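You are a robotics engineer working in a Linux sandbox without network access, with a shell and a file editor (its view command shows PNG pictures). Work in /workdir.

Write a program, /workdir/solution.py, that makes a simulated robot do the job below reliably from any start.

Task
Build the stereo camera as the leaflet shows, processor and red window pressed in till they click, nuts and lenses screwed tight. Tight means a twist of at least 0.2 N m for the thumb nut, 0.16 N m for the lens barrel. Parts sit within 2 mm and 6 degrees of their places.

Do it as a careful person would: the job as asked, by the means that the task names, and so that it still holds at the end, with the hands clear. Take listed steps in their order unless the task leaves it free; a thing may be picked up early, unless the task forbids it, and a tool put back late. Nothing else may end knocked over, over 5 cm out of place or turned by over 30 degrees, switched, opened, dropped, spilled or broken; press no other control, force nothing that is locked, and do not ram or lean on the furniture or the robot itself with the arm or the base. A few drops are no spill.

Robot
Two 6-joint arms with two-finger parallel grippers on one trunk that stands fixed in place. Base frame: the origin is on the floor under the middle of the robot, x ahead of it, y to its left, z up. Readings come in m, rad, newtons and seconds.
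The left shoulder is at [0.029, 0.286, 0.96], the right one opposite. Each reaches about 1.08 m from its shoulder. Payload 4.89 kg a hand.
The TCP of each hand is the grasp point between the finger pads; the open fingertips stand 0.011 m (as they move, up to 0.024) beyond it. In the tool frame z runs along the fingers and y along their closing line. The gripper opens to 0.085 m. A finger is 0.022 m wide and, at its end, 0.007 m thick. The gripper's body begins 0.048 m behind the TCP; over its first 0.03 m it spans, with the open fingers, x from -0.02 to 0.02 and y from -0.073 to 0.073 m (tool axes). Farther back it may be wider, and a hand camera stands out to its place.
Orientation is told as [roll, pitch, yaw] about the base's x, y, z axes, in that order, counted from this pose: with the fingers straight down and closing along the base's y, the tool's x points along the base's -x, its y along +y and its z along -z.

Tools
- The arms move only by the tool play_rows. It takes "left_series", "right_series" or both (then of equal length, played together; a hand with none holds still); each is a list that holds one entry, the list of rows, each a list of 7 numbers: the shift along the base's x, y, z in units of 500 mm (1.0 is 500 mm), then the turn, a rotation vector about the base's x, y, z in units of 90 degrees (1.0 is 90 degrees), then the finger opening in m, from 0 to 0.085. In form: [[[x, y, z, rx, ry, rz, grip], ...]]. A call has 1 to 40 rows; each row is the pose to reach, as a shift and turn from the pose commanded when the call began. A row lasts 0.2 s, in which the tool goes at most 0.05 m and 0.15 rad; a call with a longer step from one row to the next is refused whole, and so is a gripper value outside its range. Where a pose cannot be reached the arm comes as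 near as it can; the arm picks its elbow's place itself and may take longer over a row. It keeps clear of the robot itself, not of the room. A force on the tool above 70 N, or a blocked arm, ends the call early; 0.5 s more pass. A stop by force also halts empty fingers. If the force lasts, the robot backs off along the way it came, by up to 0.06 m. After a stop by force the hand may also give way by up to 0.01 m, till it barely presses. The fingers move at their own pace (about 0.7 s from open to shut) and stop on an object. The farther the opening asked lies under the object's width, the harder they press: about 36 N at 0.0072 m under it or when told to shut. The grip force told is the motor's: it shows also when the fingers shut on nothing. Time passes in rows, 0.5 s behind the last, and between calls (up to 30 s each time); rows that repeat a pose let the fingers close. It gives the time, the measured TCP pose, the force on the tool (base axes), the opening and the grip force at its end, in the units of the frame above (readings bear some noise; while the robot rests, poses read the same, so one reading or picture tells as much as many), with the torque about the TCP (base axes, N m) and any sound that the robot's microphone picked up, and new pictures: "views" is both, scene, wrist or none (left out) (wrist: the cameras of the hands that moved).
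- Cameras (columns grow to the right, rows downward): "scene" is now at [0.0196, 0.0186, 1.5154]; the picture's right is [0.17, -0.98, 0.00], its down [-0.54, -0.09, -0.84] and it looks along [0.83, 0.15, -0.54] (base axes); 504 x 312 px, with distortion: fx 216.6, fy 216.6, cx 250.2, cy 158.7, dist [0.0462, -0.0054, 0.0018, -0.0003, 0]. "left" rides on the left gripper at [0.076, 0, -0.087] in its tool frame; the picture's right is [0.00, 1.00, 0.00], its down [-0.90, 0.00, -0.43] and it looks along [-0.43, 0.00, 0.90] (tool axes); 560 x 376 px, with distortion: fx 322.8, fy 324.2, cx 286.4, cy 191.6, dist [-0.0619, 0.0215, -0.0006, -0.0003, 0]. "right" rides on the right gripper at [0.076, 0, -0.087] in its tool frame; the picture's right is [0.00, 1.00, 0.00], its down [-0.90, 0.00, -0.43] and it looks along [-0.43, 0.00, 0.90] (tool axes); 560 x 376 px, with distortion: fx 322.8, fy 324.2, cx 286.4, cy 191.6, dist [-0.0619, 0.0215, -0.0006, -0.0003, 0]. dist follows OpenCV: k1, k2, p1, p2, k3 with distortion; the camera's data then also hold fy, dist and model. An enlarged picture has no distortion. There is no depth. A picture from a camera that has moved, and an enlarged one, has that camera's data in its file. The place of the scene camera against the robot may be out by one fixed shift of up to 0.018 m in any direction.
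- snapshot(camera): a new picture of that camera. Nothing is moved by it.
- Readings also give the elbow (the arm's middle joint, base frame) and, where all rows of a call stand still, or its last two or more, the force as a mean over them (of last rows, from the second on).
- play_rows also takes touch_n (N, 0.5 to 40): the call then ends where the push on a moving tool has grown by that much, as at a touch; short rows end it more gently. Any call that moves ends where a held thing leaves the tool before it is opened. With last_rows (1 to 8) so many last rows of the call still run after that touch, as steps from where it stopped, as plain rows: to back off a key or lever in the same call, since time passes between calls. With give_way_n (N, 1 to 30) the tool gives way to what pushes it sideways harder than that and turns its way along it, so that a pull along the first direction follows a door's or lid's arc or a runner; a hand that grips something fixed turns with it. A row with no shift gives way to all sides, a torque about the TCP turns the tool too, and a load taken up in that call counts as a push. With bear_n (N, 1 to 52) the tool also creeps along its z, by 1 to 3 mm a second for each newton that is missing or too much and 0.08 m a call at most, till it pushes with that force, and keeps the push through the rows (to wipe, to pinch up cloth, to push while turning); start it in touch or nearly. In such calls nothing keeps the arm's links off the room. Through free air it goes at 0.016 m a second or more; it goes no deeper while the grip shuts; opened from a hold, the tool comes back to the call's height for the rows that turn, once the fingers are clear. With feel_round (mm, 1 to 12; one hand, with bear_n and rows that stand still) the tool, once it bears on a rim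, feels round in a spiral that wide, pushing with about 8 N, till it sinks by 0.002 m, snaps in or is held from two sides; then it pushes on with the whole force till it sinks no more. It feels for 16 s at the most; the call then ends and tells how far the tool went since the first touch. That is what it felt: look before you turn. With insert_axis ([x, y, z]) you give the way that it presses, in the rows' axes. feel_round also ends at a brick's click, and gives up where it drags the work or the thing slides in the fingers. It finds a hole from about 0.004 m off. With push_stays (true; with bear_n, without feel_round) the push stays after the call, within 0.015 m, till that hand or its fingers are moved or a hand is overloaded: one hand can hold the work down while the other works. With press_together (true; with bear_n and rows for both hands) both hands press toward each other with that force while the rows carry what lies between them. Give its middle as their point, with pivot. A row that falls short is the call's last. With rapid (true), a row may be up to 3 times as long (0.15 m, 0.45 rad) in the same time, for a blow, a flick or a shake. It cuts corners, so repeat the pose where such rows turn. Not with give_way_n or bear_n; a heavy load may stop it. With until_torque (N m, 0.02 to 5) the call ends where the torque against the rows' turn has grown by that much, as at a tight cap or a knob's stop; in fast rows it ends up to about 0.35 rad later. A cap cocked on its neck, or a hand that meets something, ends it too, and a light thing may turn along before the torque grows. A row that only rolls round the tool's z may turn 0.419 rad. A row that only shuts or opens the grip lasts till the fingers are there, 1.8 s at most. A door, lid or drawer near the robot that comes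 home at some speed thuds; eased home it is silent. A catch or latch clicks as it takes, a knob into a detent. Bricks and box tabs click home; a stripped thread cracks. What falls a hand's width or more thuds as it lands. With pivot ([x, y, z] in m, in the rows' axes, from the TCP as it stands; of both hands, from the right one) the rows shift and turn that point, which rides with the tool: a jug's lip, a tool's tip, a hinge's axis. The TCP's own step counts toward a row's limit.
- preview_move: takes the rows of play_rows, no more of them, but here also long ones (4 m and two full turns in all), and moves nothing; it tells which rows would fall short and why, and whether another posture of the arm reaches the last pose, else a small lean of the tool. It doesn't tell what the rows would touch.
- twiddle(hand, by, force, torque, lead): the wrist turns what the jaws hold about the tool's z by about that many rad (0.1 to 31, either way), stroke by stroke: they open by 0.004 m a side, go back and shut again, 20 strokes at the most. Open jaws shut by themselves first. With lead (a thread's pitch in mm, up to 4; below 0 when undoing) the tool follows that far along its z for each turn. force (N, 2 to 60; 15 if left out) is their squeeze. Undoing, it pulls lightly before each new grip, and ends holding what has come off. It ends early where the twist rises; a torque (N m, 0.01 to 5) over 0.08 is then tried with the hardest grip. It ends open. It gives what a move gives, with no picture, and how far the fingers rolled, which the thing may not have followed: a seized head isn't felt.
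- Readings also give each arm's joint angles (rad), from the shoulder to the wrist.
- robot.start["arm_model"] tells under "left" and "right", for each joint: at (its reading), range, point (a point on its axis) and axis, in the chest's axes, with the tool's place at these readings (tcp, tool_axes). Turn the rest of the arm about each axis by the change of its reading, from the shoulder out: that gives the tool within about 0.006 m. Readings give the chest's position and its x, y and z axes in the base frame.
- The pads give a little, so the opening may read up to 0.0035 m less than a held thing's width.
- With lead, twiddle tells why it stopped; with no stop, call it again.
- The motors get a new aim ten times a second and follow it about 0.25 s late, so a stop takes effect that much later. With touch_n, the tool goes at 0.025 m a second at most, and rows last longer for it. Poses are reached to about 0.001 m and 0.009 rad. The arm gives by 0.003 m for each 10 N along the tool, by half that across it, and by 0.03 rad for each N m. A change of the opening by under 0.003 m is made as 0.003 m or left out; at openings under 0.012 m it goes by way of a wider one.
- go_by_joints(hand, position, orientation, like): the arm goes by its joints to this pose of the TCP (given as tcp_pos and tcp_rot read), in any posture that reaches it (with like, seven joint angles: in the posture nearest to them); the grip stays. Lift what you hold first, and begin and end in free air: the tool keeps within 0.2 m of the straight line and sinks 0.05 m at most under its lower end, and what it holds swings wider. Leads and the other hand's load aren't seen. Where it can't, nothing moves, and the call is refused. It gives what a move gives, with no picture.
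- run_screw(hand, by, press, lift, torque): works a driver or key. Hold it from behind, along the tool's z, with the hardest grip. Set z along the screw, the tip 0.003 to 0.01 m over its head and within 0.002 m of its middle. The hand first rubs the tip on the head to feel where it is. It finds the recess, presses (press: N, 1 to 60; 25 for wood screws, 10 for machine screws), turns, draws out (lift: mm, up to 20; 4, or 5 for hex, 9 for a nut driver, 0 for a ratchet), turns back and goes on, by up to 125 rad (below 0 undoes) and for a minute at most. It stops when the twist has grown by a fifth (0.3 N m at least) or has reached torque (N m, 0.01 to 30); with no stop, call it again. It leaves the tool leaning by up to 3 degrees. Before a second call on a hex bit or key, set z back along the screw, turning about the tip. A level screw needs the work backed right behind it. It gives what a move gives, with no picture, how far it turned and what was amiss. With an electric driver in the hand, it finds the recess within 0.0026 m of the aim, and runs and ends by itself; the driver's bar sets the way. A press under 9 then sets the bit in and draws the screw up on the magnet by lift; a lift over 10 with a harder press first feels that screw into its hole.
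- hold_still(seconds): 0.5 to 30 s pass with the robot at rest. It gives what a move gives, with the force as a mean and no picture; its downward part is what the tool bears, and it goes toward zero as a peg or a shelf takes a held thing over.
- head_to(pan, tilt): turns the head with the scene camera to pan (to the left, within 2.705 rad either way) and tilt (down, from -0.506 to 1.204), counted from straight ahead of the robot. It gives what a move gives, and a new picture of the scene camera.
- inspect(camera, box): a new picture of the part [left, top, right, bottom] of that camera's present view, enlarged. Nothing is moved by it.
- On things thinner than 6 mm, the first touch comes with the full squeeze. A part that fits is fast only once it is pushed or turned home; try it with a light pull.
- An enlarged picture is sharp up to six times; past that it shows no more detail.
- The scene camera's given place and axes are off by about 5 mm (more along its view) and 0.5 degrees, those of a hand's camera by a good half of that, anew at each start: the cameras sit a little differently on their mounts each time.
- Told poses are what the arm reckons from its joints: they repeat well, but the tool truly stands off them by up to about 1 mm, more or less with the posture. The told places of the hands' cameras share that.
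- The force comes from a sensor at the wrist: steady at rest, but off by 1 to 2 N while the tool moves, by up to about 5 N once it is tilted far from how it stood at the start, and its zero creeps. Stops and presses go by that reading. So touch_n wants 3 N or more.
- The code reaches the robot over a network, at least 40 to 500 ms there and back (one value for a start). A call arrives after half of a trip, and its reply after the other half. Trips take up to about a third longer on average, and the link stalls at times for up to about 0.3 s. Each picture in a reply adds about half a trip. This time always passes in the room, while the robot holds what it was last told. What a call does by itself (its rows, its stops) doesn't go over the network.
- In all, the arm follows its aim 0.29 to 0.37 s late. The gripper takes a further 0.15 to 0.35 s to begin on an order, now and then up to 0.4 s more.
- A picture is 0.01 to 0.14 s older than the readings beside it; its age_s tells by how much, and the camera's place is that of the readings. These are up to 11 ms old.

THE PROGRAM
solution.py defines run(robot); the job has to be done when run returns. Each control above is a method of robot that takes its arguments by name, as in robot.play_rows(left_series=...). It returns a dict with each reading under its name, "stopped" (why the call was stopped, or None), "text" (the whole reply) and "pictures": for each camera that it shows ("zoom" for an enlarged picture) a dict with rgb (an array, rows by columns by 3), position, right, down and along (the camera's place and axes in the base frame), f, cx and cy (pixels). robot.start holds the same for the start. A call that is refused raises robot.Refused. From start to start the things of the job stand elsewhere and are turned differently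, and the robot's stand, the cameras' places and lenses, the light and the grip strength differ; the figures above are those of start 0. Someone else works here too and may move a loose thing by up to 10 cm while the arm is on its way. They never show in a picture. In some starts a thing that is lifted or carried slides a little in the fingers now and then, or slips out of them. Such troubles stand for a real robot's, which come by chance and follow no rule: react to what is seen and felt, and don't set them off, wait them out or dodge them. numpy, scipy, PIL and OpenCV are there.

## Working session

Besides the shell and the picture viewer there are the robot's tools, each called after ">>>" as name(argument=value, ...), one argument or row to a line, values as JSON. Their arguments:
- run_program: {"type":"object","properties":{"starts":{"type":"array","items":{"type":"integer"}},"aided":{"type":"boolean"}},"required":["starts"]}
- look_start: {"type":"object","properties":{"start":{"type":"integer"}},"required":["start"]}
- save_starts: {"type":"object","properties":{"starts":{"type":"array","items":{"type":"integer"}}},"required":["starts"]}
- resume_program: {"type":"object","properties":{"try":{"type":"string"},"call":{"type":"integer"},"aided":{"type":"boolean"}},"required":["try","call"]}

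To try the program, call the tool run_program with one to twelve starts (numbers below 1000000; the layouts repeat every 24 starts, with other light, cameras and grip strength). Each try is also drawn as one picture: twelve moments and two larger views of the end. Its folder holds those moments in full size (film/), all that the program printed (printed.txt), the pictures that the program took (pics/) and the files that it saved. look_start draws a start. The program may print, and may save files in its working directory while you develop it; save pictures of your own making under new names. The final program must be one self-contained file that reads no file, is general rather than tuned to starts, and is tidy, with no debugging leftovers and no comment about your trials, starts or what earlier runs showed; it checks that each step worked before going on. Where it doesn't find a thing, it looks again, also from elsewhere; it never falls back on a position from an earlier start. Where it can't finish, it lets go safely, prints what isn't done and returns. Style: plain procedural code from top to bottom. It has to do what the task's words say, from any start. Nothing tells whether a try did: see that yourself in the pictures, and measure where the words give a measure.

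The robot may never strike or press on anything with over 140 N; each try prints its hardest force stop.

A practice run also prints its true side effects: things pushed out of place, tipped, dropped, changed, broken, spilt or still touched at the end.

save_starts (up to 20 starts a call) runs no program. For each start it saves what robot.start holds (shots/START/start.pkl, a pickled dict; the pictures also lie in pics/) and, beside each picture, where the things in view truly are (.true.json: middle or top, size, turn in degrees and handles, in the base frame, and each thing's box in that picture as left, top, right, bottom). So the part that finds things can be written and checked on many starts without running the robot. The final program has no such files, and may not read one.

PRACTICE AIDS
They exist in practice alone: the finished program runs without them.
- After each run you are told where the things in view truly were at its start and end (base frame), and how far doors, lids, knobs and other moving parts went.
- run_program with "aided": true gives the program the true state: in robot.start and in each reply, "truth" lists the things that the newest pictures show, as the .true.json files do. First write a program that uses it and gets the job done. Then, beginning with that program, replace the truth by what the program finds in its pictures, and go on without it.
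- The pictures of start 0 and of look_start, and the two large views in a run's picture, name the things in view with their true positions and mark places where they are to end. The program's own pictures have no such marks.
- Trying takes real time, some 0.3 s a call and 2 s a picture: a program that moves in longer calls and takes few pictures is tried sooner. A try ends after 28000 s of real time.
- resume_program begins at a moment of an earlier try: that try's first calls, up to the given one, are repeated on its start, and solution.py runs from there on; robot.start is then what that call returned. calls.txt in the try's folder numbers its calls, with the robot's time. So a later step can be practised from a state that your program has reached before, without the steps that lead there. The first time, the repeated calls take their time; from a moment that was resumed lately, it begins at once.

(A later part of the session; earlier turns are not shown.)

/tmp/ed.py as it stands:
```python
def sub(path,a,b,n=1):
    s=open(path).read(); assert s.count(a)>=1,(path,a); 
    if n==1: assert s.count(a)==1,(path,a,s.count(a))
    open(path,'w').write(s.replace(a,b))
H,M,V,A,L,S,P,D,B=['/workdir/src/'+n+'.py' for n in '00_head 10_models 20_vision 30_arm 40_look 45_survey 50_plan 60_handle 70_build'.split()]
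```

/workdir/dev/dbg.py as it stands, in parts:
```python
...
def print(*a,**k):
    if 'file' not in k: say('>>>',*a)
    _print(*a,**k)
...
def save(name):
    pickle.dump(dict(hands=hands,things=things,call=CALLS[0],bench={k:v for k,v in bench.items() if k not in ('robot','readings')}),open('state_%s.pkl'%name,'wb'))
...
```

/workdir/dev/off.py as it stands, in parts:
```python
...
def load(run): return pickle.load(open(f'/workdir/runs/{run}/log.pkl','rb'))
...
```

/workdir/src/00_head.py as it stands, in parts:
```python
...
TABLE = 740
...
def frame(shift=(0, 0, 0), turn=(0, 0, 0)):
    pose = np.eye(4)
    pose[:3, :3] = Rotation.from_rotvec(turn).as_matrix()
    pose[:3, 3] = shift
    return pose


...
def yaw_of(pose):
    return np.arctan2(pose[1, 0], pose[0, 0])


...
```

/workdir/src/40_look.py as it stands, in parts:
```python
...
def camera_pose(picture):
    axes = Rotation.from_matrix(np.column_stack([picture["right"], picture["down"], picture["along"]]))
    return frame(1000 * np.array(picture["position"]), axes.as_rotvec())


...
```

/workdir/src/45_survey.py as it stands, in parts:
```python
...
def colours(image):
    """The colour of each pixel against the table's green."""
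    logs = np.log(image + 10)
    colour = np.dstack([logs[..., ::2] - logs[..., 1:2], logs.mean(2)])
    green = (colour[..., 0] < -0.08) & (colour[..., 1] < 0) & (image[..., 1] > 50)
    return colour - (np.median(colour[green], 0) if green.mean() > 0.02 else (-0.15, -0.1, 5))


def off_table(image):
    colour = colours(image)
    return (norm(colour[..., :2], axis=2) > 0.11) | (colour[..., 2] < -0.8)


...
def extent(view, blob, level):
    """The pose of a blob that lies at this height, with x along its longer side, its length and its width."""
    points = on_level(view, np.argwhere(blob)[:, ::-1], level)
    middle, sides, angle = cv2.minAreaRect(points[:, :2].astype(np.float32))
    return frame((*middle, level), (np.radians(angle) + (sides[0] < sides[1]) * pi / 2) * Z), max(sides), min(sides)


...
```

```bash
cd /workdir && cat src/00_head.py src/40_look.py
```

```text
"""Builds the stereo camera of the leaflet.

Lengths are in mm, angles in rad, and a pose is a 4 x 4 matrix in the robot's base frame.
"""
from functools import cache

import cv2
import numpy as np
from numpy import pi
from numpy.linalg import inv, norm
from scipy.ndimage import binary_dilation, gaussian_filter1d
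from scipy.sparse.csgraph import shortest_path
from scipy.spatial.transform import Rotation

X, Y, Z = np.eye(3)
DOWN = np.diag([-1.0, 1.0, -1.0, 1.0])
SIDES = {"left": 1, "right": -1}
TABLE = 740

bench = {}      # the robot, its newest readings and what is known of the table
hands = {}      # for each hand: its camera, the opening asked of it and what it holds
things = []     # the parts that were found: kind, pose and, once built in, the seat on the back plate


class Setback(Exception):
    """A step did not go as it should."""


# ---------------------------------------------------------------- Geometry

def frame(shift=(0, 0, 0), turn=(0, 0, 0)):
    pose = np.eye(4)
    pose[:3, :3] = Rotation.from_rotvec(turn).as_matrix()
    pose[:3, 3] = shift
    return pose


def carry(pose, points):
    return np.asarray(points, float) @ pose[:3, :3].T + pose[:3, 3]


def twist(pose):
    """The shift and the rotation vector of a pose."""
    return np.r_[pose[:3, 3], Rotation.from_matrix(pose[:3, :3]).as_rotvec()]


def raised(pose, height):
    return frame(height * Z) @ pose


def yaw_of(pose):
    return np.arctan2(pose[1, 0], pose[0, 0])


def upright(pose, height):
    """The same place and yaw, but level and at this height."""
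    return frame((*pose[:2, 3], height), yaw_of(pose) * Z)


def wrap(angle):
    return (angle + pi) % (2 * pi) - pi


def grid(spans, step):
    """The points of a grid that reaches so far to either side along each axis."""
    axes = [step * np.arange(-(span // step), span // step + 1) for span in spans]
    return np.stack(np.meshgrid(*axes), -1).reshape(-1, len(spans))


def box_points(boxes, step):
    return np.concatenate([np.stack(np.meshgrid(*(np.linspace(a, b, int(abs(b - a) / step) + 2)
                                                  for a, b in zip(*box))), -1).reshape(-1, 3) for box in boxes])


def block(sx, sy, low, high, at=(0, 0), radius=0):
    """An upright convex solid, as the planes that bound it: a box, grown sideways by a radius."""
    angles = np.arange(16) * pi / 8
    normals = np.column_stack([np.cos(angles), np.sin(angles)])
    reach = np.abs(normals) @ [sx / 2, sy / 2] + radius + normals @ at
    walls = np.column_stack([normals, np.zeros(16), -reach])
    return np.vstack([walls, [0, 0, 1, -high], [0, 0, -1, low]])


def drum(radius, low, high, at=(0, 0)):
    return block(0, 0, low, high, at, radius)


def ends_of(solid):
    """The heights of a solid's bottom and top."""
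    return solid[17, 3], -solid[16, 3]


def width_of(solid, direction):
    return -2 * solid[np.argmax(solid[:, :3] @ direction), 3]


def corners_of(solid):
    walls = np.stack([solid[:16], np.roll(solid[:16], 1, 0)], 1)
    return [(x, y, z) for x, y in np.linalg.solve(walls[..., :2], -walls[..., 3:])[..., 0] for z in ends_of(solid)]


def posed(solids, pose, grow=0):
    """The solids in a pose, with their walls moved out by grow; their ends only ever move in."""
    solids = np.asarray(solids) @ inv(pose)
    solids[..., 3] -= np.r_[np.full(16, grow), min(grow, 0), min(grow, 0)]
    return solids


def heights_over(solids, points):
    """For each solid, plane and point: how far the point lies outside the plane."""
    return solids[..., :3] @ points.T + solids[..., 3:]


def hidden(points, eye, solids):
    """Which points the solids hide from the eye."""
    start = heights_over(solids, points)
    change = heights_over(solids, eye[None]) - start
    crossing = -start / np.where(np.abs(change) < 1e-9, 1e-9, change)
    enter = np.where(change <= -1e-9, crossing, 0).max(1)
    leave = np.where(change > -1e-9, crossing, 1).min(1)
    return (enter < leave).any(0)


# ---------------------------------------------------------------- Keeping track of the parts

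CELL = 10
CELLS = grid((500, 700, 0), CELL).reshape(141, 101, 3) + (700, 0, TABLE)    # the map of the table, a row for each y
WORKPLACE = (490, 1050)     # from the table's front edge back to the leaflet, and from its right end to the next job


def on_table(points):
    """Where points lie in the table's frame: back from its front edge, along from its right end, and up."""
    return carry(inv(bench["table"]), points)


def in_workplace(points, margin=0):
    return np.all(np.abs(on_table(points)[..., :2] - np.divide(WORKPLACE, 2)) < np.divide(WORKPLACE, 2) + margin, -1)


def cells_at(points):
    """The columns and rows of the map at these points."""
    cells = np.round((points[..., :2] - CELLS[0, 0, :2]) / CELL)
    return np.clip(cells, 0, np.array(CELLS.shape[1::-1]) - 1).astype(np.int32)


def name_of(thing):
    return PARTS[thing["kind"]]["name"]


def height_of(thing):
    return thing["pose"][2, 3] - TABLE


def hull(thing):
    return carry(thing["pose"], PARTS[thing["kind"]]["corners"])


def distance_to(thing, points):
    """How near the points come to the thing, seen from above."""
    footprint = cv2.convexHull(hull(thing)[:, :2].astype(np.float32))
    return min(-cv2.pointPolygonTest(footprint, point[:2].tolist(), True) for point in points)


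def block_out(bare, thing):
    cv2.fillConvexPoly(bare, cv2.convexHull(cells_at(hull(thing))), 0)


def forget(thing):
    things[:] = [other for other in things if other is not thing]


def lose(thing):
    """Notes that it is no longer known how the thing lies, and where to look for it, unless it has been made fast."""
    if thing.get("fast"):
        return
    forget(thing)
    block_out(bench["bare"], thing)
    bench["lost"][thing["kind"]] = thing["pose"]


def loose(kind):
    return [thing for thing in things if thing["kind"] == kind and thing["seat"] is None]


def built(kind, x):
    """The part of this kind that sits at this place along the back plate, if there is one."""
    return next((thing for thing in things if thing["kind"] == kind and thing["seat"] is not None
                 and abs(thing["seat"][0, 3] - x) < 10), None)


def missing(kind):
    return sum(thing["kind"] == kind for thing in things) < max(1, sum(step["kind"] == kind for step in STEPS))


def fallen(thing):
    """Whether the thing is loose, but does not stand upright on the table."""
    return thing["seat"] is None and (thing["pose"][2, 2] < 0.99 or height_of(thing) > 3)


def update(thing, pose):
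    """Notes the thing's pose. The back plate and all that is built in go together."""
    thing["pose"] = pose
    if thing["seat"] is not None:
        bench["work"] = pose @ inv(thing["seat"])
        for other in things:
            if other["seat"] is not None:
                other["pose"] = bench["work"] @ other["seat"]


def solids_around(thing=None):
    solids = [posed(PARTS[other["kind"]]["solids"], other["pose"]) for other in things if other is not thing]
    return np.concatenate([np.zeros((0, 18, 4)), *solids])


# ---------------------------------------------------------------- Looking closely

def camera_pose(picture):
    axes = Rotation.from_matrix(np.column_stack([picture["right"], picture["down"], picture["along"]]))
    return frame(1000 * np.array(picture["position"]), axes.as_rotvec())


def enlarge(camera, box):
    picture = call("inspect", camera=camera, box=[int(edge) for edge in box])["pictures"]["zoom"]
    return {"image": cv2.GaussianBlur(picture["rgb"].astype(np.float32), (0, 0), 0.8), "pose": camera_pose(picture),
            "f": picture["f"], "centre": np.array([picture["cx"], picture["cy"]])}


def zoom(hand, point, radius):
    """An enlarged view from the hand's camera that shows at least the radius around the point."""
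    camera, size = dict(hands[hand], pose=tool(hand) @ hands[hand]["mount"]), hands[hand]["size"]
    at, depth = project(camera, point)
    half = size * np.clip(radius * camera["f"] / depth / size[1], 1 / 12, 1 / 2)
    at = np.clip(at, half, size - half)
    view = enlarge(hand, (*at - half, *at + half))
    fingers = [block(abs(b[0] - a[0]), abs(b[1] - a[1]), a[2], b[2], ((a[0] + b[0]) / 2, (a[1] + b[1]) / 2))
               for a, b in finger_boxes(gap_of(hand))]
    return dict(view, pose=camera["pose"], fingers=posed(fingers, tool(hand), 0.7))


def close_up(hand, thing, margin):
    model = PARTS[thing["kind"]]
    radius = min(model["radius"] + model["height"] / 4 + margin, 70)
    return zoom(hand, carry(thing["pose"], model["height"] / 2 * Z), radius)


def calibrate(hand):
    """Finds how the camera really sits on the hand from where it sees the fingers. Gives the share of their
    edges that bear this out, and the camera's pose in the tool's frame."""
    pose, edges = tool(hand), finger_edges(gap_of(hand))
    views = [zoom(hand, carry(pose, (0, 46 * s, -8)), 24) for s in (1, -1)]
    sights = [(view, in_sight(edges, pose, view, np.zeros((0, 1, 4)))) for view in views]
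    shifts = grid((8, 8, 16), 1) @ views[0]["pose"][:3, :3].T
    rough = search([(view, edges[::2]) for view, edges in sights], [pose], shifts, 1)[0]
    starts = [rough @ frame(along * Z) for along in sorted(grid([12], 1.5)[:, 0], key=abs)]
    seen, share = max((fit(sights, start, (10, 10, 10, 0.01, 0.01, 0.01), start) for start in starts),
                      key=lambda found: found[1])
    return share, inv(seen) @ views[0]["pose"]


def shown(thing, pose, view):
    """Those edges of the thing that the view should show if it had this pose."""
    solids = [posed(PARTS[thing["kind"]]["solids"], pose, -0.7), view["fingers"]]
    for other in things:
        if other is not thing:
            joined = thing["seat"] is not None and other["seat"] is not None
            place = pose @ inv(thing["seat"]) @ other["seat"] if joined else other["pose"]
            solids.append(posed(PARTS[other["kind"]]["solids"], place, 1.2))
    return in_sight(contour(thing["kind"], pose, view["pose"][:3, 3]), pose, view, np.concatenate(solids))


def measure(thing, view, pose, span, swing=0.1, rise=0.3, tilt=0.004):
    """Fits the thing to the view, after a search of span mm and swing rad around the pose. Rise and tilt tell
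    how unsure its height and level are. Gives its pose and the share of the edges that bear it out."""
    swing = swing if PARTS[thing["kind"]]["period"] else 0
    slack = (3, 3, rise, tilt, tilt, 0.1 if swing else 1e-4)
    for grain in (4, 2, 1, 0):
        edges = shown(thing, pose, view)
        if len(edges) < 12:
            return pose, 0
        if grain and span > grain ** 2 - 2:
            step = grain / norm(edges[:, 0, :2], axis=1).max()
            poses = [pose @ frame(turn=turn * Z) for turn in grid([swing], step)]
            pose = search([(view, edges[::grain])], poses, grid((span, span, 0), grain), grain)[0]
            span, swing = min(span, grain), min(swing, step)
    return fit([(view, edges)], pose, slack, pose)


def locate(thing, view, span=8, swing=0.1, needed=0.55):
    """Measures the thing near where it should stand, and tells whether it is there."""
    level = TABLE if thing["seat"] is None else TABLE + thing["seat"][2, 3]
    pose, share = measure(thing, view, upright(thing["pose"], level), span, swing)
    if share > needed:
        update(thing, pose)
    return share > needed


def follow_turn(thing, pivot, view):
    """Finds how far the thing has turned along with a part that was tightened at the pivot."""
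    tries = []
    for rough in grid([0.8], 0.2):
        poses = [frame(pivot, turn * Z) @ frame(-pivot) @ thing["pose"] for turn in rough + grid([0.11], 0.02)]
        edges = shown(thing, poses[len(poses) // 2], view)
        tries.append(search([(view, edges)], poses, grid((2, 2, 0), 2), 2))
    update(thing, max(tries, key=lambda found: found[1])[0])
```

```bash
cd /workdir && grep -n "" runs/058_start164/calls.txt | sed -n 38,48p | cut -c1-160; ls runs/058_start164/pics | sed -n 1,60p | tr '\n' ' '; cat dev/off.py
```

```text
38:38 43.5 s play_rows
39:39 43.6 s inspect
40:40 43.8 s inspect
41:41 47.7 s play_rows
42:42 50.9 s play_rows
43:43 51.0 s inspect
44:44 53.5 s play_rows
45:45 53.6 s inspect
46:46 56.1 s play_rows
47:47 56.2 s inspect
48:48 58.6 s play_rows
000_left.json 000_left.png 000_right.json 000_right.png 000_scene.json 000_scene.png 001_scene.json 001_scene.png 002_zoom.json 002_zoom.png 006_zoom.json 006_zoom.png 007_zoom.json 007_zoom.png 011_zoom.json 011_zoom.png 012_zoom.json 012_zoom.png 014_zoom.json 014_zoom.png 015_zoom.json 015_zoom.png 016_zoom.json 016_zoom.png 019_zoom.json 019_zoom.png 020_zoom.json 020_zoom.png 022_zoom.json 022_zoom.png 023_zoom.json 023_zoom.png 024_zoom.json 024_zoom.png 025_zoom.json 025_zoom.png 028_zoom.json 028_zoom.png 029_zoom.json 029_zoom.png 030_zoom.json 030_zoom.png 031_zoom.json 031_zoom.png 032_zoom.json 032_zoom.png 033_zoom.json 033_zoom.png 036_zoom.json 036_zoom.png 038_zoom.json 038_zoom.png 040_zoom.json 040_zoom.png 043_zoom.json 043_zoom.png 046_zoom.json 046_zoom.png 047_zoom.json 047_zoom.png # offline access to the program's functions and logged views
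import glob,pickle,sys,numpy as np
np.set_printoptions(suppress=True,linewidth=220,precision=2)
src=''.join(open(p).read() for p in sorted(glob.glob('/workdir/src/[0-9]*.py')))
exec(compile(src,'src','exec'))
def load(run): return pickle.load(open(f'/workdir/runs/{run}/log.pkl','rb'))
def big(v): return dict(v,image=cv2.imdecode(v['image'],1).astype(np.float32))
def stage(e):
    global tool,gap_of
    tool=lambda h:e['tool']; gap_of=lambda h:e['gap']
    things[:]=[{'kind':k,'pose':p,'seat':None} for k,p in e['others']]
    return big(e['view'])
```

View /workdir/runs/058_start164/bare.png

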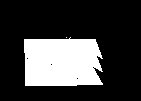

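```bash
cd /workdir && ls runs/058_start164/pics | sed -n 61,90p | tr '\n' ' '; python3 - <<'E'
import cv2,numpy as np,glob,json
exec(open('dev/off.py').read())
fs=sorted(glob.glob('runs/058_start164/pics/0[45]*_zoom.png'))
ims=[]
for f in fs[:10]:
    im=cv2.imread(f); rgb=cv2.GaussianBlur(im[...,::-1].astype(np.float32),(0,0),0.8)
    m=off_table(rgb)
    logs=np.log(rgb+10); col=np.dstack([logs[..., ::2] - logs[..., 1:2], logs.mean(2)])
    print(f,im.shape,m.mean(), np.median(col.reshape(-1,3),0), ((col[..., 0] < -0.08) & (col[..., 1] < 0) & (rgb[..., 1] > 50)).mean())
    ims.append(np.hstack([cv2.resize(im,(420,282)),cv2.resize(np.dstack([m*255]*3).astype(np.uint8),(420,282))]))
cv2.imwrite('pics/m1.png',np.vstack([np.hstack(ims[i:i+2]) for i in range(0,8,2)]))
E
```

```text
051_zoom.json 051_zoom.png 053_zoom.json 053_zoom.png 056_zoom.json 056_zoom.png 058_zoom.json 058_zoom.png 061_zoom.json 061_zoom.png 063_zoom.json 063_zoom.png 065_zoom.json 065_zoom.png 068_zoom.json 068_zoom.png 071_zoom.json 071_zoom.png 074_zoom.json 074_zoom.png 079_zoom.json 079_zoom.png 086_zoom.json 086_zoom.png 087_zoom.json 087_zoom.png 091_zoom.json 091_zoom.png 097_zoom.json 097_zoom.png runs/058_start164/pics/040_zoom.png (375, 560, 3) 0.7460761904761904 [-0.03 -0.04  5.07] 0.2629238095238095
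runs/058_start164/pics/043_zoom.png (375, 560, 3) 0.6581571428571429 [-0.04 -0.04  5.  ] 0.3530857142857143
runs/058_start164/pics/046_zoom.png (375, 560, 3) 0.6084619047619048 [-0.06 -0.05  5.15] 0.40455238095238094
runs/058_start164/pics/047_zoom.png (375, 560, 3) 0.09301428571428572 [-0.2  -0.08  4.99] 0.9061476190476191
runs/058_start164/pics/051_zoom.png (375, 560, 3) 0.9974952380952381 [-0.03 -0.17  5.  ] 0.0009380952380952381
runs/058_start164/pics/053_zoom.png (375, 560, 3) 0.9955571428571428 [-0.03 -0.16  5.06] 0.0017095238095238094
runs/058_start164/pics/056_zoom.png (375, 560, 3) 0.9955619047619048 [-0.02 -0.16  5.06] 0.002119047619047619
runs/058_start164/pics/058_zoom.png (375, 560, 3) 0.9963285714285715 [-0.02 -0.16  4.99] 0.008333333333333333
```

View /workdir/pics/m1.png

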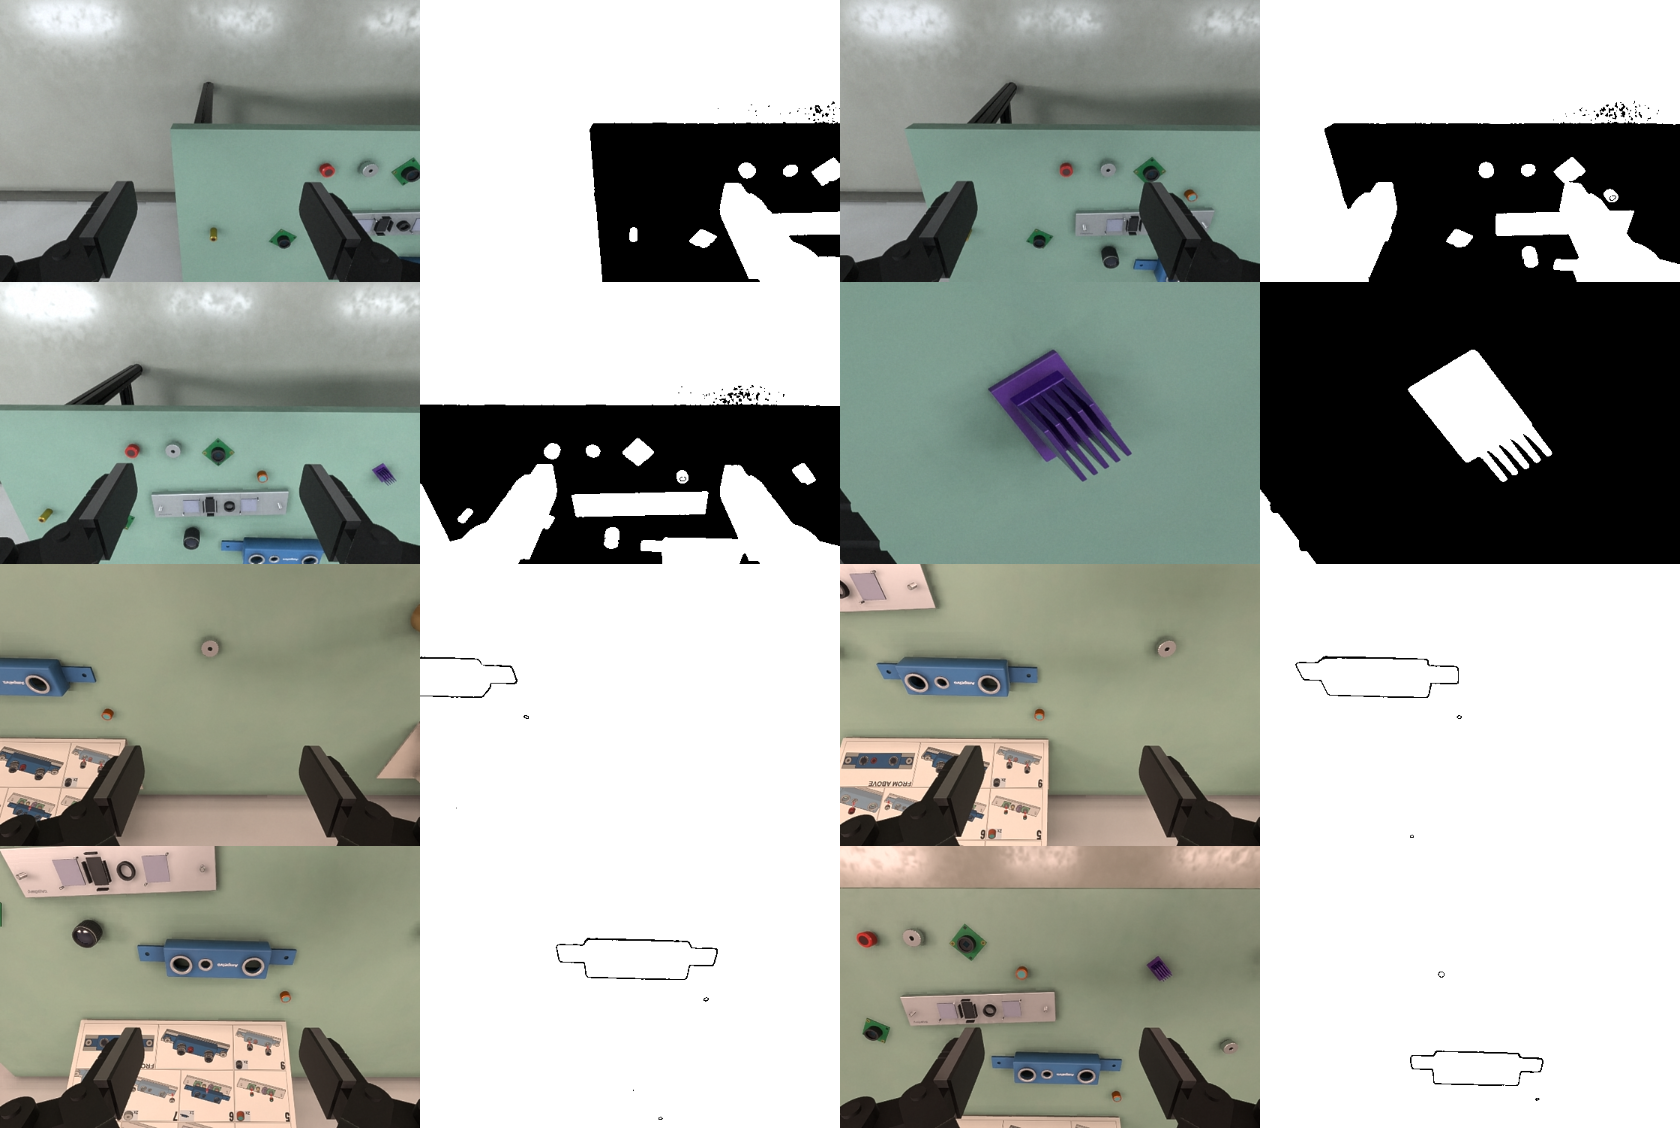

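```bash
cd /workdir && grep -n "colours(\|off_table(\|coloured_like(\|COLOURS" src/*.py; ls shots | wc -l; cat > /tmp/cast.py <<'E'
import cv2,numpy as np,glob,json,re
seen={}
for d in sorted(glob.glob('runs/0*_start*')):
    s=int(d.split('start')[1])
    if s in seen: continue
    f=glob.glob(d+'/pics/000_left.png')
    if not f: continue
    seen[s]=d
rows=[]
for s,d in sorted(seen.items()):
    r=[]
    for cam in ('scene','left','right'):
        try:
            im=cv2.imread(f'{d}/pics/000_{cam}.png')[...,::-1].astype(np.float32)
        except Exception as e:
            r+= [np.nan]*2; continue
        im=cv2.GaussianBlur(im,(0,0),1)
        logs=np.log(im+10); c=(logs[...,::2]-logs[...,1:2]).reshape(-1,2)
        ok=(im[...,1].ravel()>60)&(c.sum(1)<-0.12)
        if ok.mean()<0.02: r+=[np.nan]*2; continue
        H,xe,ye=np.histogram2d(c[ok,0],c[ok,1],bins=60,range=[[-.5,.1],[-.5,.1]])
        H=cv2.GaussianBlur(H,(0,0),1.5); i,j=np.unravel_index(H.argmax(),H.shape)
        r+=[xe[i]+.005,ye[j]+.005]
    rows.append([s]+r)
rows=np.array(rows); np.save('/tmp/cast.npy',rows)
np.set_printoptions(suppress=True,precision=2,linewidth=200)
for k,cam in enumerate(('scene','left','right')):
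    c=rows[:,1+2*k:3+2*k]
    print(cam,'R',np.nanpercentile(c[:,0],[0,5,50,95,100]),'B',np.nanpercentile(c[:,1],[0,5,50,95,100]),'sum',np.nanpercentile(c.sum(1),[0,5,50,95,100]),'diff',np.nanpercentile(c[:,0]-c[:,1],[0,5,50,95,100]),np.isnan(c[:,0]).sum(),len(c))
    o=np.argsort(-np.nan_to_num(c[:,0],nan=-1))[:5]; print(rows[o][:,[0,1+2*k,2+2*k]].tolist())
    o=np.argsort(-np.nan_to_num(c[:,1],nan=-1))[:5]; print(rows[o][:,[0,1+2*k,2+2*k]].round(2).tolist())
E
python3 /tmp/cast.py
```

```text
src/10_models.py:141:COLOURS = {"plate": (0.15, 0.1, 0), "processor": (0.55, 0.87, -0.8), "projector": (0.24, -0.68, -0.55),
src/45_survey.py:3:def colours(image):
src/45_survey.py:11:def off_table(image):
src/45_survey.py:12:    colour = colours(image)
src/45_survey.py:16:def coloured_like(image, kind):
src/45_survey.py:18:    seen, known = (np.multiply(colour, (1, 1, 0.2)) for colour in (colours(image), COLOURS[kind]))
src/45_survey.py:51:        green = cv2.morphologyEx((~off_table(view["image"])).astype(np.uint8), cv2.MORPH_OPEN, np.ones((5, 5)))
src/45_survey.py:87:    taken = off_table(view["image"])
src/45_survey.py:215:    views = [dict(view, patches=coloured_like(view["image"], kind)) for view in views]
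20
scene R [-0.26 -0.22 -0.2  -0.14 -0.12] B [-0.18 -0.14 -0.11 -0.08 -0.08] sum [-0.34 -0.33 -0.3  -0.27 -0.23] diff [-0.18 -0.13 -0.08 -0.01  0.05] 0 106
[[75.0, -0.125, -0.125], [148.0, -0.135, -0.185], [48.0, -0.14499999999999996, -0.125], [6.0, -0.14499999999999996, -0.135], [154.0, -0.14499999999999996, -0.16499999999999998]]
[[15.0, -0.21, -0.08], [18.0, -0.2, -0.08], [23.0, -0.21, -0.08], [56.0, -0.2, -0.08], [145.0, -0.26, -0.08]]
left R [-0.29 -0.24 -0.2  -0.15 -0.04] B [-0.2  -0.14 -0.1  -0.08 -0.03] sum [-0.35 -0.32 -0.3  -0.27 -0.22] diff [-0.25 -0.16 -0.09 -0.01  0.15] 0 106
[[35.0, -0.04499999999999999, -0.195], [164.0, -0.04499999999999999, -0.175], [148.0, -0.135, -0.175], [15.0, -0.14499999999999996, -0.14499999999999996], [58.0, -0.14499999999999996, -0.14499999999999996]]
[[56.0, -0.24, -0.03], [152.0, -0.29, -0.03], [30.0, -0.24, -0.08], [4.0, -0.24, -0.08], [50.0, -0.28, -0.08]]
right R [-0.26 -0.22 -0.18 -0.14 -0.12] B [-0.15 -0.14 -0.1  -0.08 -0.04] sum [-0.36 -0.33 -0.29 -0.27 -0.24] diff [-0.18 -0.15 -0.08  0.    0.03] 0 106
[[19.0, -0.125, -0.15499999999999997], [153.0, -0.125, -0.125], [52.0, -0.135, -0.14499999999999996], [3.0, -0.135, -0.135], [53.0, -0.14499999999999996, -0.14499999999999996]]
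[[135.0, -0.2, -0.04], [23.0, -0.24, -0.06], [123.0, -0.22, -0.06], [18.0, -0.21, -0.06], [155.0, -0.22, -0.06]]
```

```bash
cd /workdir && cat > /tmp/cast2.py <<'E'
import cv2,numpy as np,glob,json,re
from numpy.linalg import norm
np.set_printoptions(suppress=True,precision=2,linewidth=200)
def ref_old(image):
    logs = np.log(image + 10)
    colour = np.dstack([logs[..., ::2] - logs[..., 1:2], logs.mean(2)])
    green = (colour[..., 0] < -0.08) & (colour[..., 1] < 0) & (image[..., 1] > 50)
    return (np.median(colour[green], 0) if green.mean() > 0.02 else np.array((-0.15, -0.1, 5))),green.mean()
def ref_new(image):
    logs = np.log(image + 10)
    colour = np.dstack([logs[..., ::2] - logs[..., 1:2], logs.mean(2)])
    red,blue=colour[...,0],colour[...,1]
    green = (abs(red+blue+0.32)<0.17) & (abs(red-blue+0.08)<0.45) & (image[..., 1] > 50)
    return (np.median(colour[green], 0) if green.mean() > 0.02 else np.array((-0.15, -0.1, 5))),green.mean()
seen={}
for d in sorted(glob.glob('runs/0[45]*_start*')):
    seen[int(d.split('start')[1])]=d
n=0;ds=[]
for s,d in sorted(seen.items()):
    fs=sorted(glob.glob(d+'/pics/*_zoom.png'))[:45]
    for f in fs[::2]:
        im=cv2.GaussianBlur(cv2.imread(f)[...,::-1].astype(np.float32),(0,0),0.8)[::3,::3]
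        (a,ga),(b,gb)=ref_old(im),ref_new(im); n+=1
        ds.append(norm((a-b)[:2]))
        if ds[-1]>0.02: print(f,a,round(ga,2),b,round(gb,2))
print(n,np.percentile(ds,[50,90,99]))
E
OMP_NUM_THREADS=1 python3 /tmp/cast2.py | tail -70
```

```text
runs/053_start19/pics/002_zoom.png [-0.19 -0.12  4.88] 0.09 [-0.2  -0.1   4.91] 0.19
runs/040_start35/pics/326_zoom.png [-0.15 -0.1   5.  ] 0.0 [-0.03 -0.19  4.72] 0.42
runs/040_start35/pics/330_zoom.png [-0.15 -0.1   5.  ] 0.0 [-0.04 -0.19  4.85] 0.21
runs/040_start35/pics/340_zoom.png [-0.15 -0.1   5.  ] 0.0 [-0.03 -0.18  5.1 ] 0.67
runs/040_start35/pics/432_zoom.png [-0.15 -0.1   5.  ] 0.0 [-0.03 -0.19  5.04] 0.68
runs/040_start35/pics/437_zoom.png [-0.15 -0.1   5.  ] 0.0 [-0.03 -0.18  5.15] 0.76
runs/047_start58/pics/409_zoom.png [-0.3  -0.15  4.84] 0.4 [-0.14 -0.13  4.98] 0.25
runs/054_start121/pics/122_zoom.png [-0.09 -0.02  4.55] 0.02 [-0.15 -0.1   5.  ] 0.01
runs/054_start126/pics/074_zoom.png [-0.18 -0.1   5.09] 0.42 [-0.08 -0.11  4.69] 0.9
runs/055_start132/pics/002_zoom.png [-0.2  -0.11  4.91] 0.08 [-0.3   0.14  4.94] 0.2
runs/056_start133/pics/120_zoom.png [-0.15 -0.1   5.  ] 0.02 [-0.17 -0.08  4.47] 0.02
runs/055_start140/pics/075_zoom.png [-0.15 -0.11  5.02] 0.38 [-0.06 -0.12  4.58] 0.86
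runs/055_start140/pics/078_zoom.png [-0.15 -0.11  5.09] 0.34 [-0.05 -0.12  4.67] 0.82
runs/056_start149/pics/078_zoom.png [-0.18 -0.1   4.85] 0.27 [-0.08 -0.1   4.8 ] 0.7
runs/056_start152/pics/121_zoom.png [-0.1  -0.01  4.51] 0.06 [-0.22 -0.08  4.53] 0.02
runs/056_start153/pics/073_zoom.png [-0.18 -0.1   5.15] 0.35 [-0.07 -0.1   4.71] 0.84
runs/058_start164/pics/007_zoom.png [-0.15 -0.1   5.  ] 0.0 [-0.03 -0.17  5.04] 0.54
runs/058_start164/pics/051_zoom.png [-0.15 -0.1   5.  ] 0.0 [-0.03 -0.17  5.01] 0.69
runs/058_start164/pics/056_zoom.png [-0.15 -0.1   5.  ] 0.0 [-0.03 -0.17  5.06] 0.56
runs/058_start164/pics/061_zoom.png [-0.15 -0.1   5.  ] 0.0 [-0.03 -0.17  5.03] 0.66
runs/058_start164/pics/065_zoom.png [-0.15 -0.1   5.  ] 0.0 [-0.03 -0.17  5.22] 0.43
runs/058_start164/pics/071_zoom.png [-0.15 -0.1   5.  ] 0.01 [-0.03 -0.17  4.99] 0.4
runs/058_start164/pics/079_zoom.png [-0.15 -0.1   5.  ] 0.0 [-0.04 -0.18  4.83] 0.6
runs/058_start164/pics/087_zoom.png [-0.15 -0.1   5.  ] 0.0 [-0.04 -0.18  4.74] 0.46
runs/058_start164/pics/097_zoom.png [-0.15 -0.1   5.  ] 0.0 [-0.03 -0.17  4.93] 0.51
1875 [0.  0.  0.1]
```

```bash
cd /workdir && python3 - <<'E'
import cv2,numpy as np
fs=['055_start132/pics/002','054_start126/pics/074','055_start140/pics/075','056_start149/pics/078','047_start58/pics/409','053_start19/pics/002']
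ims=[cv2.resize(cv2.imread(f'runs/{f}_zoom.png'),(540,360)) for f in fs]
cv2.imwrite('pics/m1.png',np.vstack([np.hstack(ims[:3]),np.hstack(ims[3:])]))
E
sed -n 1,80p src/70_build.py | head -5; grep -n "def run" -A60 src/70_build.py; grep -n "def start_up\|def prepare\|def get_ready" -A40 src/70_build.py
```

```text
# ---------------------------------------------------------------- Building in

NUDGES = [frame(), *(frame(turn=0.005 * way) for way in (Z, -Z)), *(frame(0.7 * way) for way in (Y, -Y, X, -X))]


271:def run(robot):
272-    set_up(robot)
273-    if not find_table():
274-        print("Not done: the table is not to be seen, so nothing is built.")
275-        return
276-    undone = list(STEPS)
277-    if persist(look_over_table) and persist(lay_out_plate):
278-        while undone and persist(carry_out, undone[0]):
279-            undone.pop(0)
280-    persist(withdraw)
281-    if undone:
282-        print("Not done:", ", ".join(PARTS[step["kind"]]["name"] for step in undone))
283-    else:
284-        print("The stereo camera is built.")
```

View /workdir/pics/m1.png

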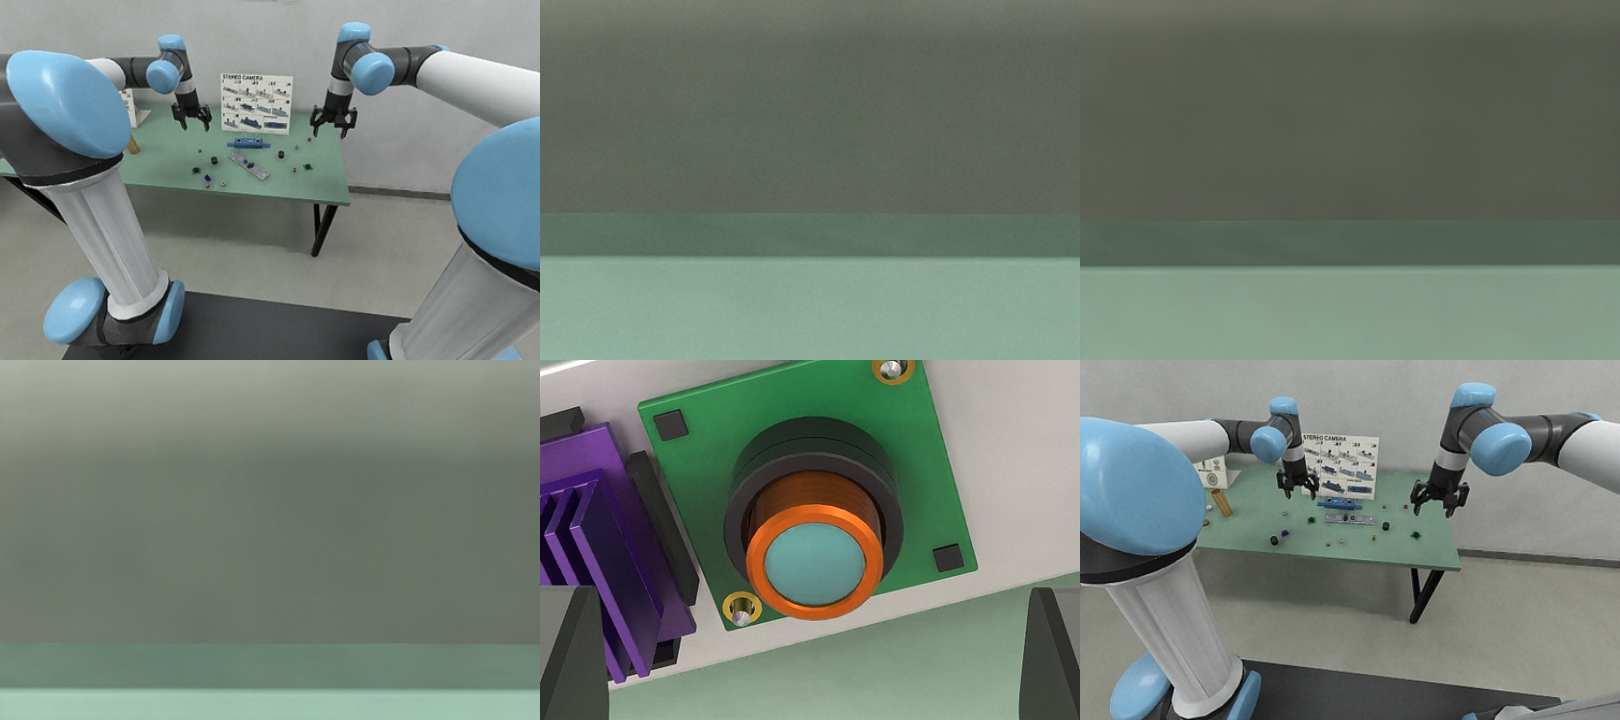

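```bash
cd /workdir && cat > /tmp/cast3.py <<'E'
import cv2,numpy as np,glob,json,re,sys
exec(open('dev/off.py').read())
def mk(lo,hi,dlo,dhi):
    def colours(image):
        logs = np.log(image + 10)
        colour = np.dstack([logs[..., ::2] - logs[..., 1:2], logs.mean(2)])
        red,blue=colour[...,0],colour[...,1]
        green = (red+blue>lo)&(red+blue<hi) & (red-blue>dlo)&(red-blue<dhi) & (image[..., 1] > 50)
        return colour - (np.median(colour[green], 0) if green.mean() > 0.02 else (-0.15, -0.1, 5))
    return colours
old=colours
seen={}
for d in sorted(glob.glob('runs/0[45]*_start*')):
    if glob.glob(d+'/pics/002_zoom.json') and glob.glob(d+'/pics/001_scene.png'): seen[int(d.split('start')[1])]=d
def table(view):
    green = cv2.morphologyEx((~off_table(view["image"])).astype(np.uint8), cv2.MORPH_OPEN, np.ones((5, 5)))
    _, labels, boxes, _ = cv2.connectedComponentsWithStats(green)
    top = (green > 0) & (boxes[labels, 4] > 0.1 * green.sum())
    if top.any():
        middle, length, width = extent(view, top, TABLE)
        if length > 1000 and 650 < width < 800:
            inward = middle @ frame(turn=np.sign(middle[:2, 1] @ middle[:2, 3]) * pi / 2 * Z)
            t=inward @ frame((-width / 2, -length / 2, 0))
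            return np.r_[t[:2,3],np.degrees(yaw_of(t))*10]
    return None
res={}
for s,d in sorted(seen.items()):
    j=json.load(open(d+'/pics/002_zoom.json'))
    rgb=cv2.imread(d+'/pics/002_zoom.png')[...,::-1].astype(np.float32)
    view={"image":cv2.GaussianBlur(rgb,(0,0),0.8),"pose":camera_pose(j),"f":j["f"],"centre":np.array([j["cx"],j["cy"]])}
    colours=old; ref=table(view)
    if ref is None: print(s,'none at first'); continue
    for name,fn in (('old',old),('a',mk(-.5,-.18,-.35,.35)),('b',mk(-.5,-.2,-.4,.35)),('c',mk(-.5,-.19,-.38,.4))):
        colours=fn
        for dd,gg in ((-.22,0),(-.15,0),(0,0),(.15,-.03),(.25,-.04),(.32,-.04)):
            v=dict(view,image=np.clip(view['image']*np.exp([dd/2,gg,-dd/2]).astype(np.float32),0,255))
            t=table(v)
            res.setdefault((name,dd),[]).append('none' if t is None else 'ok' if np.abs(t-ref).max()<25 else 'BAD')
from collections import Counter
for k,v in res.items(): print(k,dict(Counter(v)))
E
OMP_NUM_THREADS=1 python3 /tmp/cast3.py | tail -70
```

```text
('old', -0.22) {'none': 11, 'ok': 44, 'BAD': 1}
('old', -0.15) {'ok': 44, 'none': 11, 'BAD': 1}
('old', 0) {'ok': 56}
('old', 0.15) {'ok': 50, 'none': 6}
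('old', 0.25) {'none': 51, 'ok': 4, 'BAD': 1}
('old', 0.32) {'none': 56}
('a', -0.22) {'ok': 55, 'none': 1}
('a', -0.15) {'ok': 56}
('a', 0) {'ok': 56}
('a', 0.15) {'ok': 56}
('a', 0.25) {'ok': 56}
('a', 0.32) {'ok': 56}
('b', -0.22) {'ok': 56}
('b', -0.15) {'ok': 56}
('b', 0) {'ok': 56}
('b', 0.15) {'ok': 56}
('b', 0.25) {'ok': 55, 'none': 1}
('b', 0.32) {'ok': 55, 'none': 1}
('c', -0.22) {'ok': 56}
('c', -0.15) {'ok': 56}
('c', 0) {'ok': 56}
('c', 0.15) {'ok': 56}
('c', 0.25) {'ok': 56}
('c', 0.32) {'ok': 56}
```

```bash
cd /workdir && python3 - <<'E'
exec(open('/tmp/ed.py').read())
sub(S,'''    """The colour of each pixel against the table's green."""
    logs = np.log(image + 10)
    colour = np.dstack([logs[..., ::2] - logs[..., 1:2], logs.mean(2)])
    green = (colour[..., 0] < -0.08) & (colour[..., 1] < 0) & (image[..., 1] > 50)
    return colour - (np.median(colour[green], 0) if green.mean() > 0.02 else (-0.15, -0.1, 5))
''','''    """The colour of each pixel against the table's green, which a camera may show warmer or cooler."""
    logs = np.log(image + 10)
    red, blue = logs[..., 0] - logs[..., 1], logs[..., 2] - logs[..., 1]
    colour = np.dstack([red, blue, logs.mean(2)])
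    green = (np.abs(0.7 * red + blue + 0.28) < 0.14) & (np.abs(red - blue) < 0.4) & (image[..., 1] > 50)
    return colour - (np.median(colour[green], 0) if green.mean() > 0.02 else (-0.2, -0.1, 5))
''')
E
cat > /tmp/cast4.py <<'E'
import cv2,numpy as np,glob,json,re,sys
exec(open('dev/off.py').read())
new=colours
def old(image):
    logs = np.log(image + 10)
    colour = np.dstack([logs[..., ::2] - logs[..., 1:2], logs.mean(2)])
    green = (colour[..., 0] < -0.08) & (colour[..., 1] < 0) & (image[..., 1] > 50)
    return colour - (np.median(colour[green], 0) if green.mean() > 0.02 else (-0.15, -0.1, 5))
seen={}
for d in sorted(glob.glob('runs/0[45]*_start*')):
    if glob.glob(d+'/pics/002_zoom.json') and glob.glob(d+'/pics/001_scene.png'): seen[int(d.split('start')[1])]=d
def table(view):
    green = cv2.morphologyEx((~off_table(view["image"])).astype(np.uint8), cv2.MORPH_OPEN, np.ones((5, 5)))
    _, labels, boxes, _ = cv2.connectedComponentsWithStats(green)
    top = (green > 0) & (boxes[labels, 4] > 0.1 * green.sum())
    if top.any():
        middle, length, width = extent(view, top, TABLE)
        if length > 1000 and 650 < width < 800:
            inward = middle @ frame(turn=np.sign(middle[:2, 1] @ middle[:2, 3]) * pi / 2 * Z)
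            t=inward @ frame((-width / 2, -length / 2, 0))
            return np.r_[t[:2,3],np.degrees(yaw_of(t))*10]
    return None
res={}
casts=[(-.13,.1),(-.09,.07),(0,0),(.1,-.04),(.165,-.07),(.22,-.1),(0.04,0.04),(-.04,-.04)]
for s,d in sorted(seen.items()):
    j=json.load(open(d+'/pics/002_zoom.json'))
    rgb=cv2.imread(d+'/pics/002_zoom.png')[...,::-1].astype(np.float32)
    view={"image":cv2.GaussianBlur(rgb,(0,0),0.8),"pose":camera_pose(j),"f":j["f"],"centre":np.array([j["cx"],j["cy"]])}
    colours=old; ref=table(view)
    colours=new
    for c in casts:
        v=dict(view,image=np.clip(view['image']*np.exp([c[0],0,c[1]]).astype(np.float32),0,255))
        t=table(v)
        res.setdefault(c,[]).append('none' if t is None else 'ok' if np.abs(t-ref).max()<25 else 'BAD')
    # wide hand views
    if s in (35,164): continue
    k=0
    for f in sorted(glob.glob(d+'/pics/*_zoom.json'))[3:60]:
        j=json.load(open(f))
        if j['f']>340: continue
        k+=1
        if k%3: continue
        im=cv2.GaussianBlur(cv2.imread(f[:-4]+'png')[...,::-1].astype(np.float32),(0,0),0.8)[::3,::3]
        colours=old; m0=off_table(im); colours=new
        for c in casts:
            m=off_table(np.clip(im*np.exp([c[0],0,c[1]]).astype(np.float32),0,255))
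            res.setdefault(('hand',c),[]).append('ok' if (m!=m0).mean()<0.03 else 'meh' if (m!=m0).mean()<0.1 else 'BAD')
            if c==(0,0) and (m!=m0).mean()>0.03: print(f,(m!=m0).mean())
from collections import Counter
for k,v in res.items(): print(k,dict(Counter(v)))
E
OMP_NUM_THREADS=1 python3 /tmp/cast4.py | tail -70
```

```text
(-0.13, 0.1) {'ok': 56}
(-0.09, 0.07) {'ok': 56}
(0, 0) {'ok': 56}
(0.1, -0.04) {'ok': 56}
(0.165, -0.07) {'ok': 56}
(0.22, -0.1) {'ok': 56}
(0.04, 0.04) {'ok': 56}
(-0.04, -0.04) {'ok': 23, 'none': 33}
('hand', (-0.13, 0.1)) {'ok': 315, 'BAD': 2}
('hand', (-0.09, 0.07)) {'ok': 317}
('hand', (0, 0)) {'ok': 317}
('hand', (0.1, -0.04)) {'ok': 314, 'meh': 3}
('hand', (0.165, -0.07)) {'ok': 279, 'meh': 34, 'BAD': 4}
('hand', (0.22, -0.1)) {'ok': 226, 'BAD': 11, 'meh': 80}
('hand', (0.04, 0.04)) {'ok': 311, 'meh': 3, 'BAD': 3}
('hand', (-0.04, -0.04)) {'ok': 316, 'BAD': 1}
```

```bash
cd /workdir && python3 - <<'E'
exec(open('/tmp/ed.py').read())
sub(S,'''    colour = np.dstack([red, blue, logs.mean(2)])
    green = (np.abs(0.7 * red + blue + 0.28) < 0.14) & (np.abs(red - blue) < 0.4) & (image[..., 1] > 50)
    return colour - (np.median(colour[green], 0) if green.mean() > 0.02 else (-0.2, -0.1, 5))
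''','''    colour, greenness = np.dstack([red, blue, logs.mean(2)]), -0.7 * red - blue
    greenness *= (greenness < 0.42) & (np.abs(red - blue) < 0.42) & (image[..., 1] > 50)
    return colour - np.median(colour[greenness > np.percentile(greenness, 96) - 0.07], 0)
''')
E
OMP_NUM_THREADS=1 python3 /tmp/cast4.py | tail -70; cat /tmp/sk_p4.txt | grep -v " ok" | tail -40
```

```text
(-0.13, 0.1) {'ok': 56}
(-0.09, 0.07) {'ok': 56}
(0, 0) {'ok': 56}
(0.1, -0.04) {'ok': 56}
(0.165, -0.07) {'ok': 56}
(0.22, -0.1) {'ok': 56}
(0.04, 0.04) {'ok': 56}
(-0.04, -0.04) {'ok': 56}
('hand', (-0.13, 0.1)) {'ok': 316, 'BAD': 1}
('hand', (-0.09, 0.07)) {'ok': 317}
('hand', (0, 0)) {'ok': 317}
('hand', (0.1, -0.04)) {'ok': 314, 'meh': 3}
('hand', (0.165, -0.07)) {'ok': 277, 'meh': 37, 'BAD': 3}
('hand', (0.22, -0.1)) {'ok': 225, 'BAD': 8, 'meh': 84}
('hand', (0.04, 0.04)) {'ok': 317}
('hand', (-0.04, -0.04)) {'ok': 317}cat: /tmp/sk_p4.txt: No such file or directory
```

```bash
cd /workdir; wc -l /tmp/sk_p4_?.txt; cat > /tmp/cast5.py <<'E'
import cv2,numpy as np,glob,json,re,sys
exec(open('dev/off.py').read())
ims=[]
for d in ['058_start164','040_start35']+[p[5:] for p in sorted(glob.glob('runs/056_start15*'))]:
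    k=0
    for f in sorted(glob.glob('runs/'+d+'/pics/*_zoom.json'))[3:200]:
        j=json.load(open(f))
        if j['f']>340: continue
        im=cv2.GaussianBlur(cv2.imread(f[:-4]+'png')[...,::-1].astype(np.float32),(0,0),0.8)
        m0=off_table(im)
        warm=np.median(im[...,0])>np.median(im[...,1])*0.93
        if d.startswith('056'):
            im=np.clip(im*np.exp([.165,0,-.07]).astype(np.float32),0,255); m=off_table(im)
            if (m!=m0).mean()<0.06: continue
        else:
            m=m0
            if j['position'][1]<0: continue
            k+=1
            if k%3: continue
        ims.append(np.hstack([cv2.resize(im[...,::-1].astype(np.uint8),(280,188)),cv2.resize(np.dstack([m*255]*3).astype(np.uint8),(280,188))]))
        if len(ims)%5==0 or d.startswith('056'): break
print(len(ims))
while len(ims)%3: ims.append(ims[0]*0)
cv2.imwrite('pics/m1.png',np.vstack([np.hstack(ims[i:i+3]) for i in range(0,min(len(ims),15),3)]))
E
OMP_NUM_THREADS=1 python3 /tmp/cast5.py
```

```text
  85 /tmp/sk_p4_0.txt
  80 /tmp/sk_p4_1.txt
 165 total
7
```

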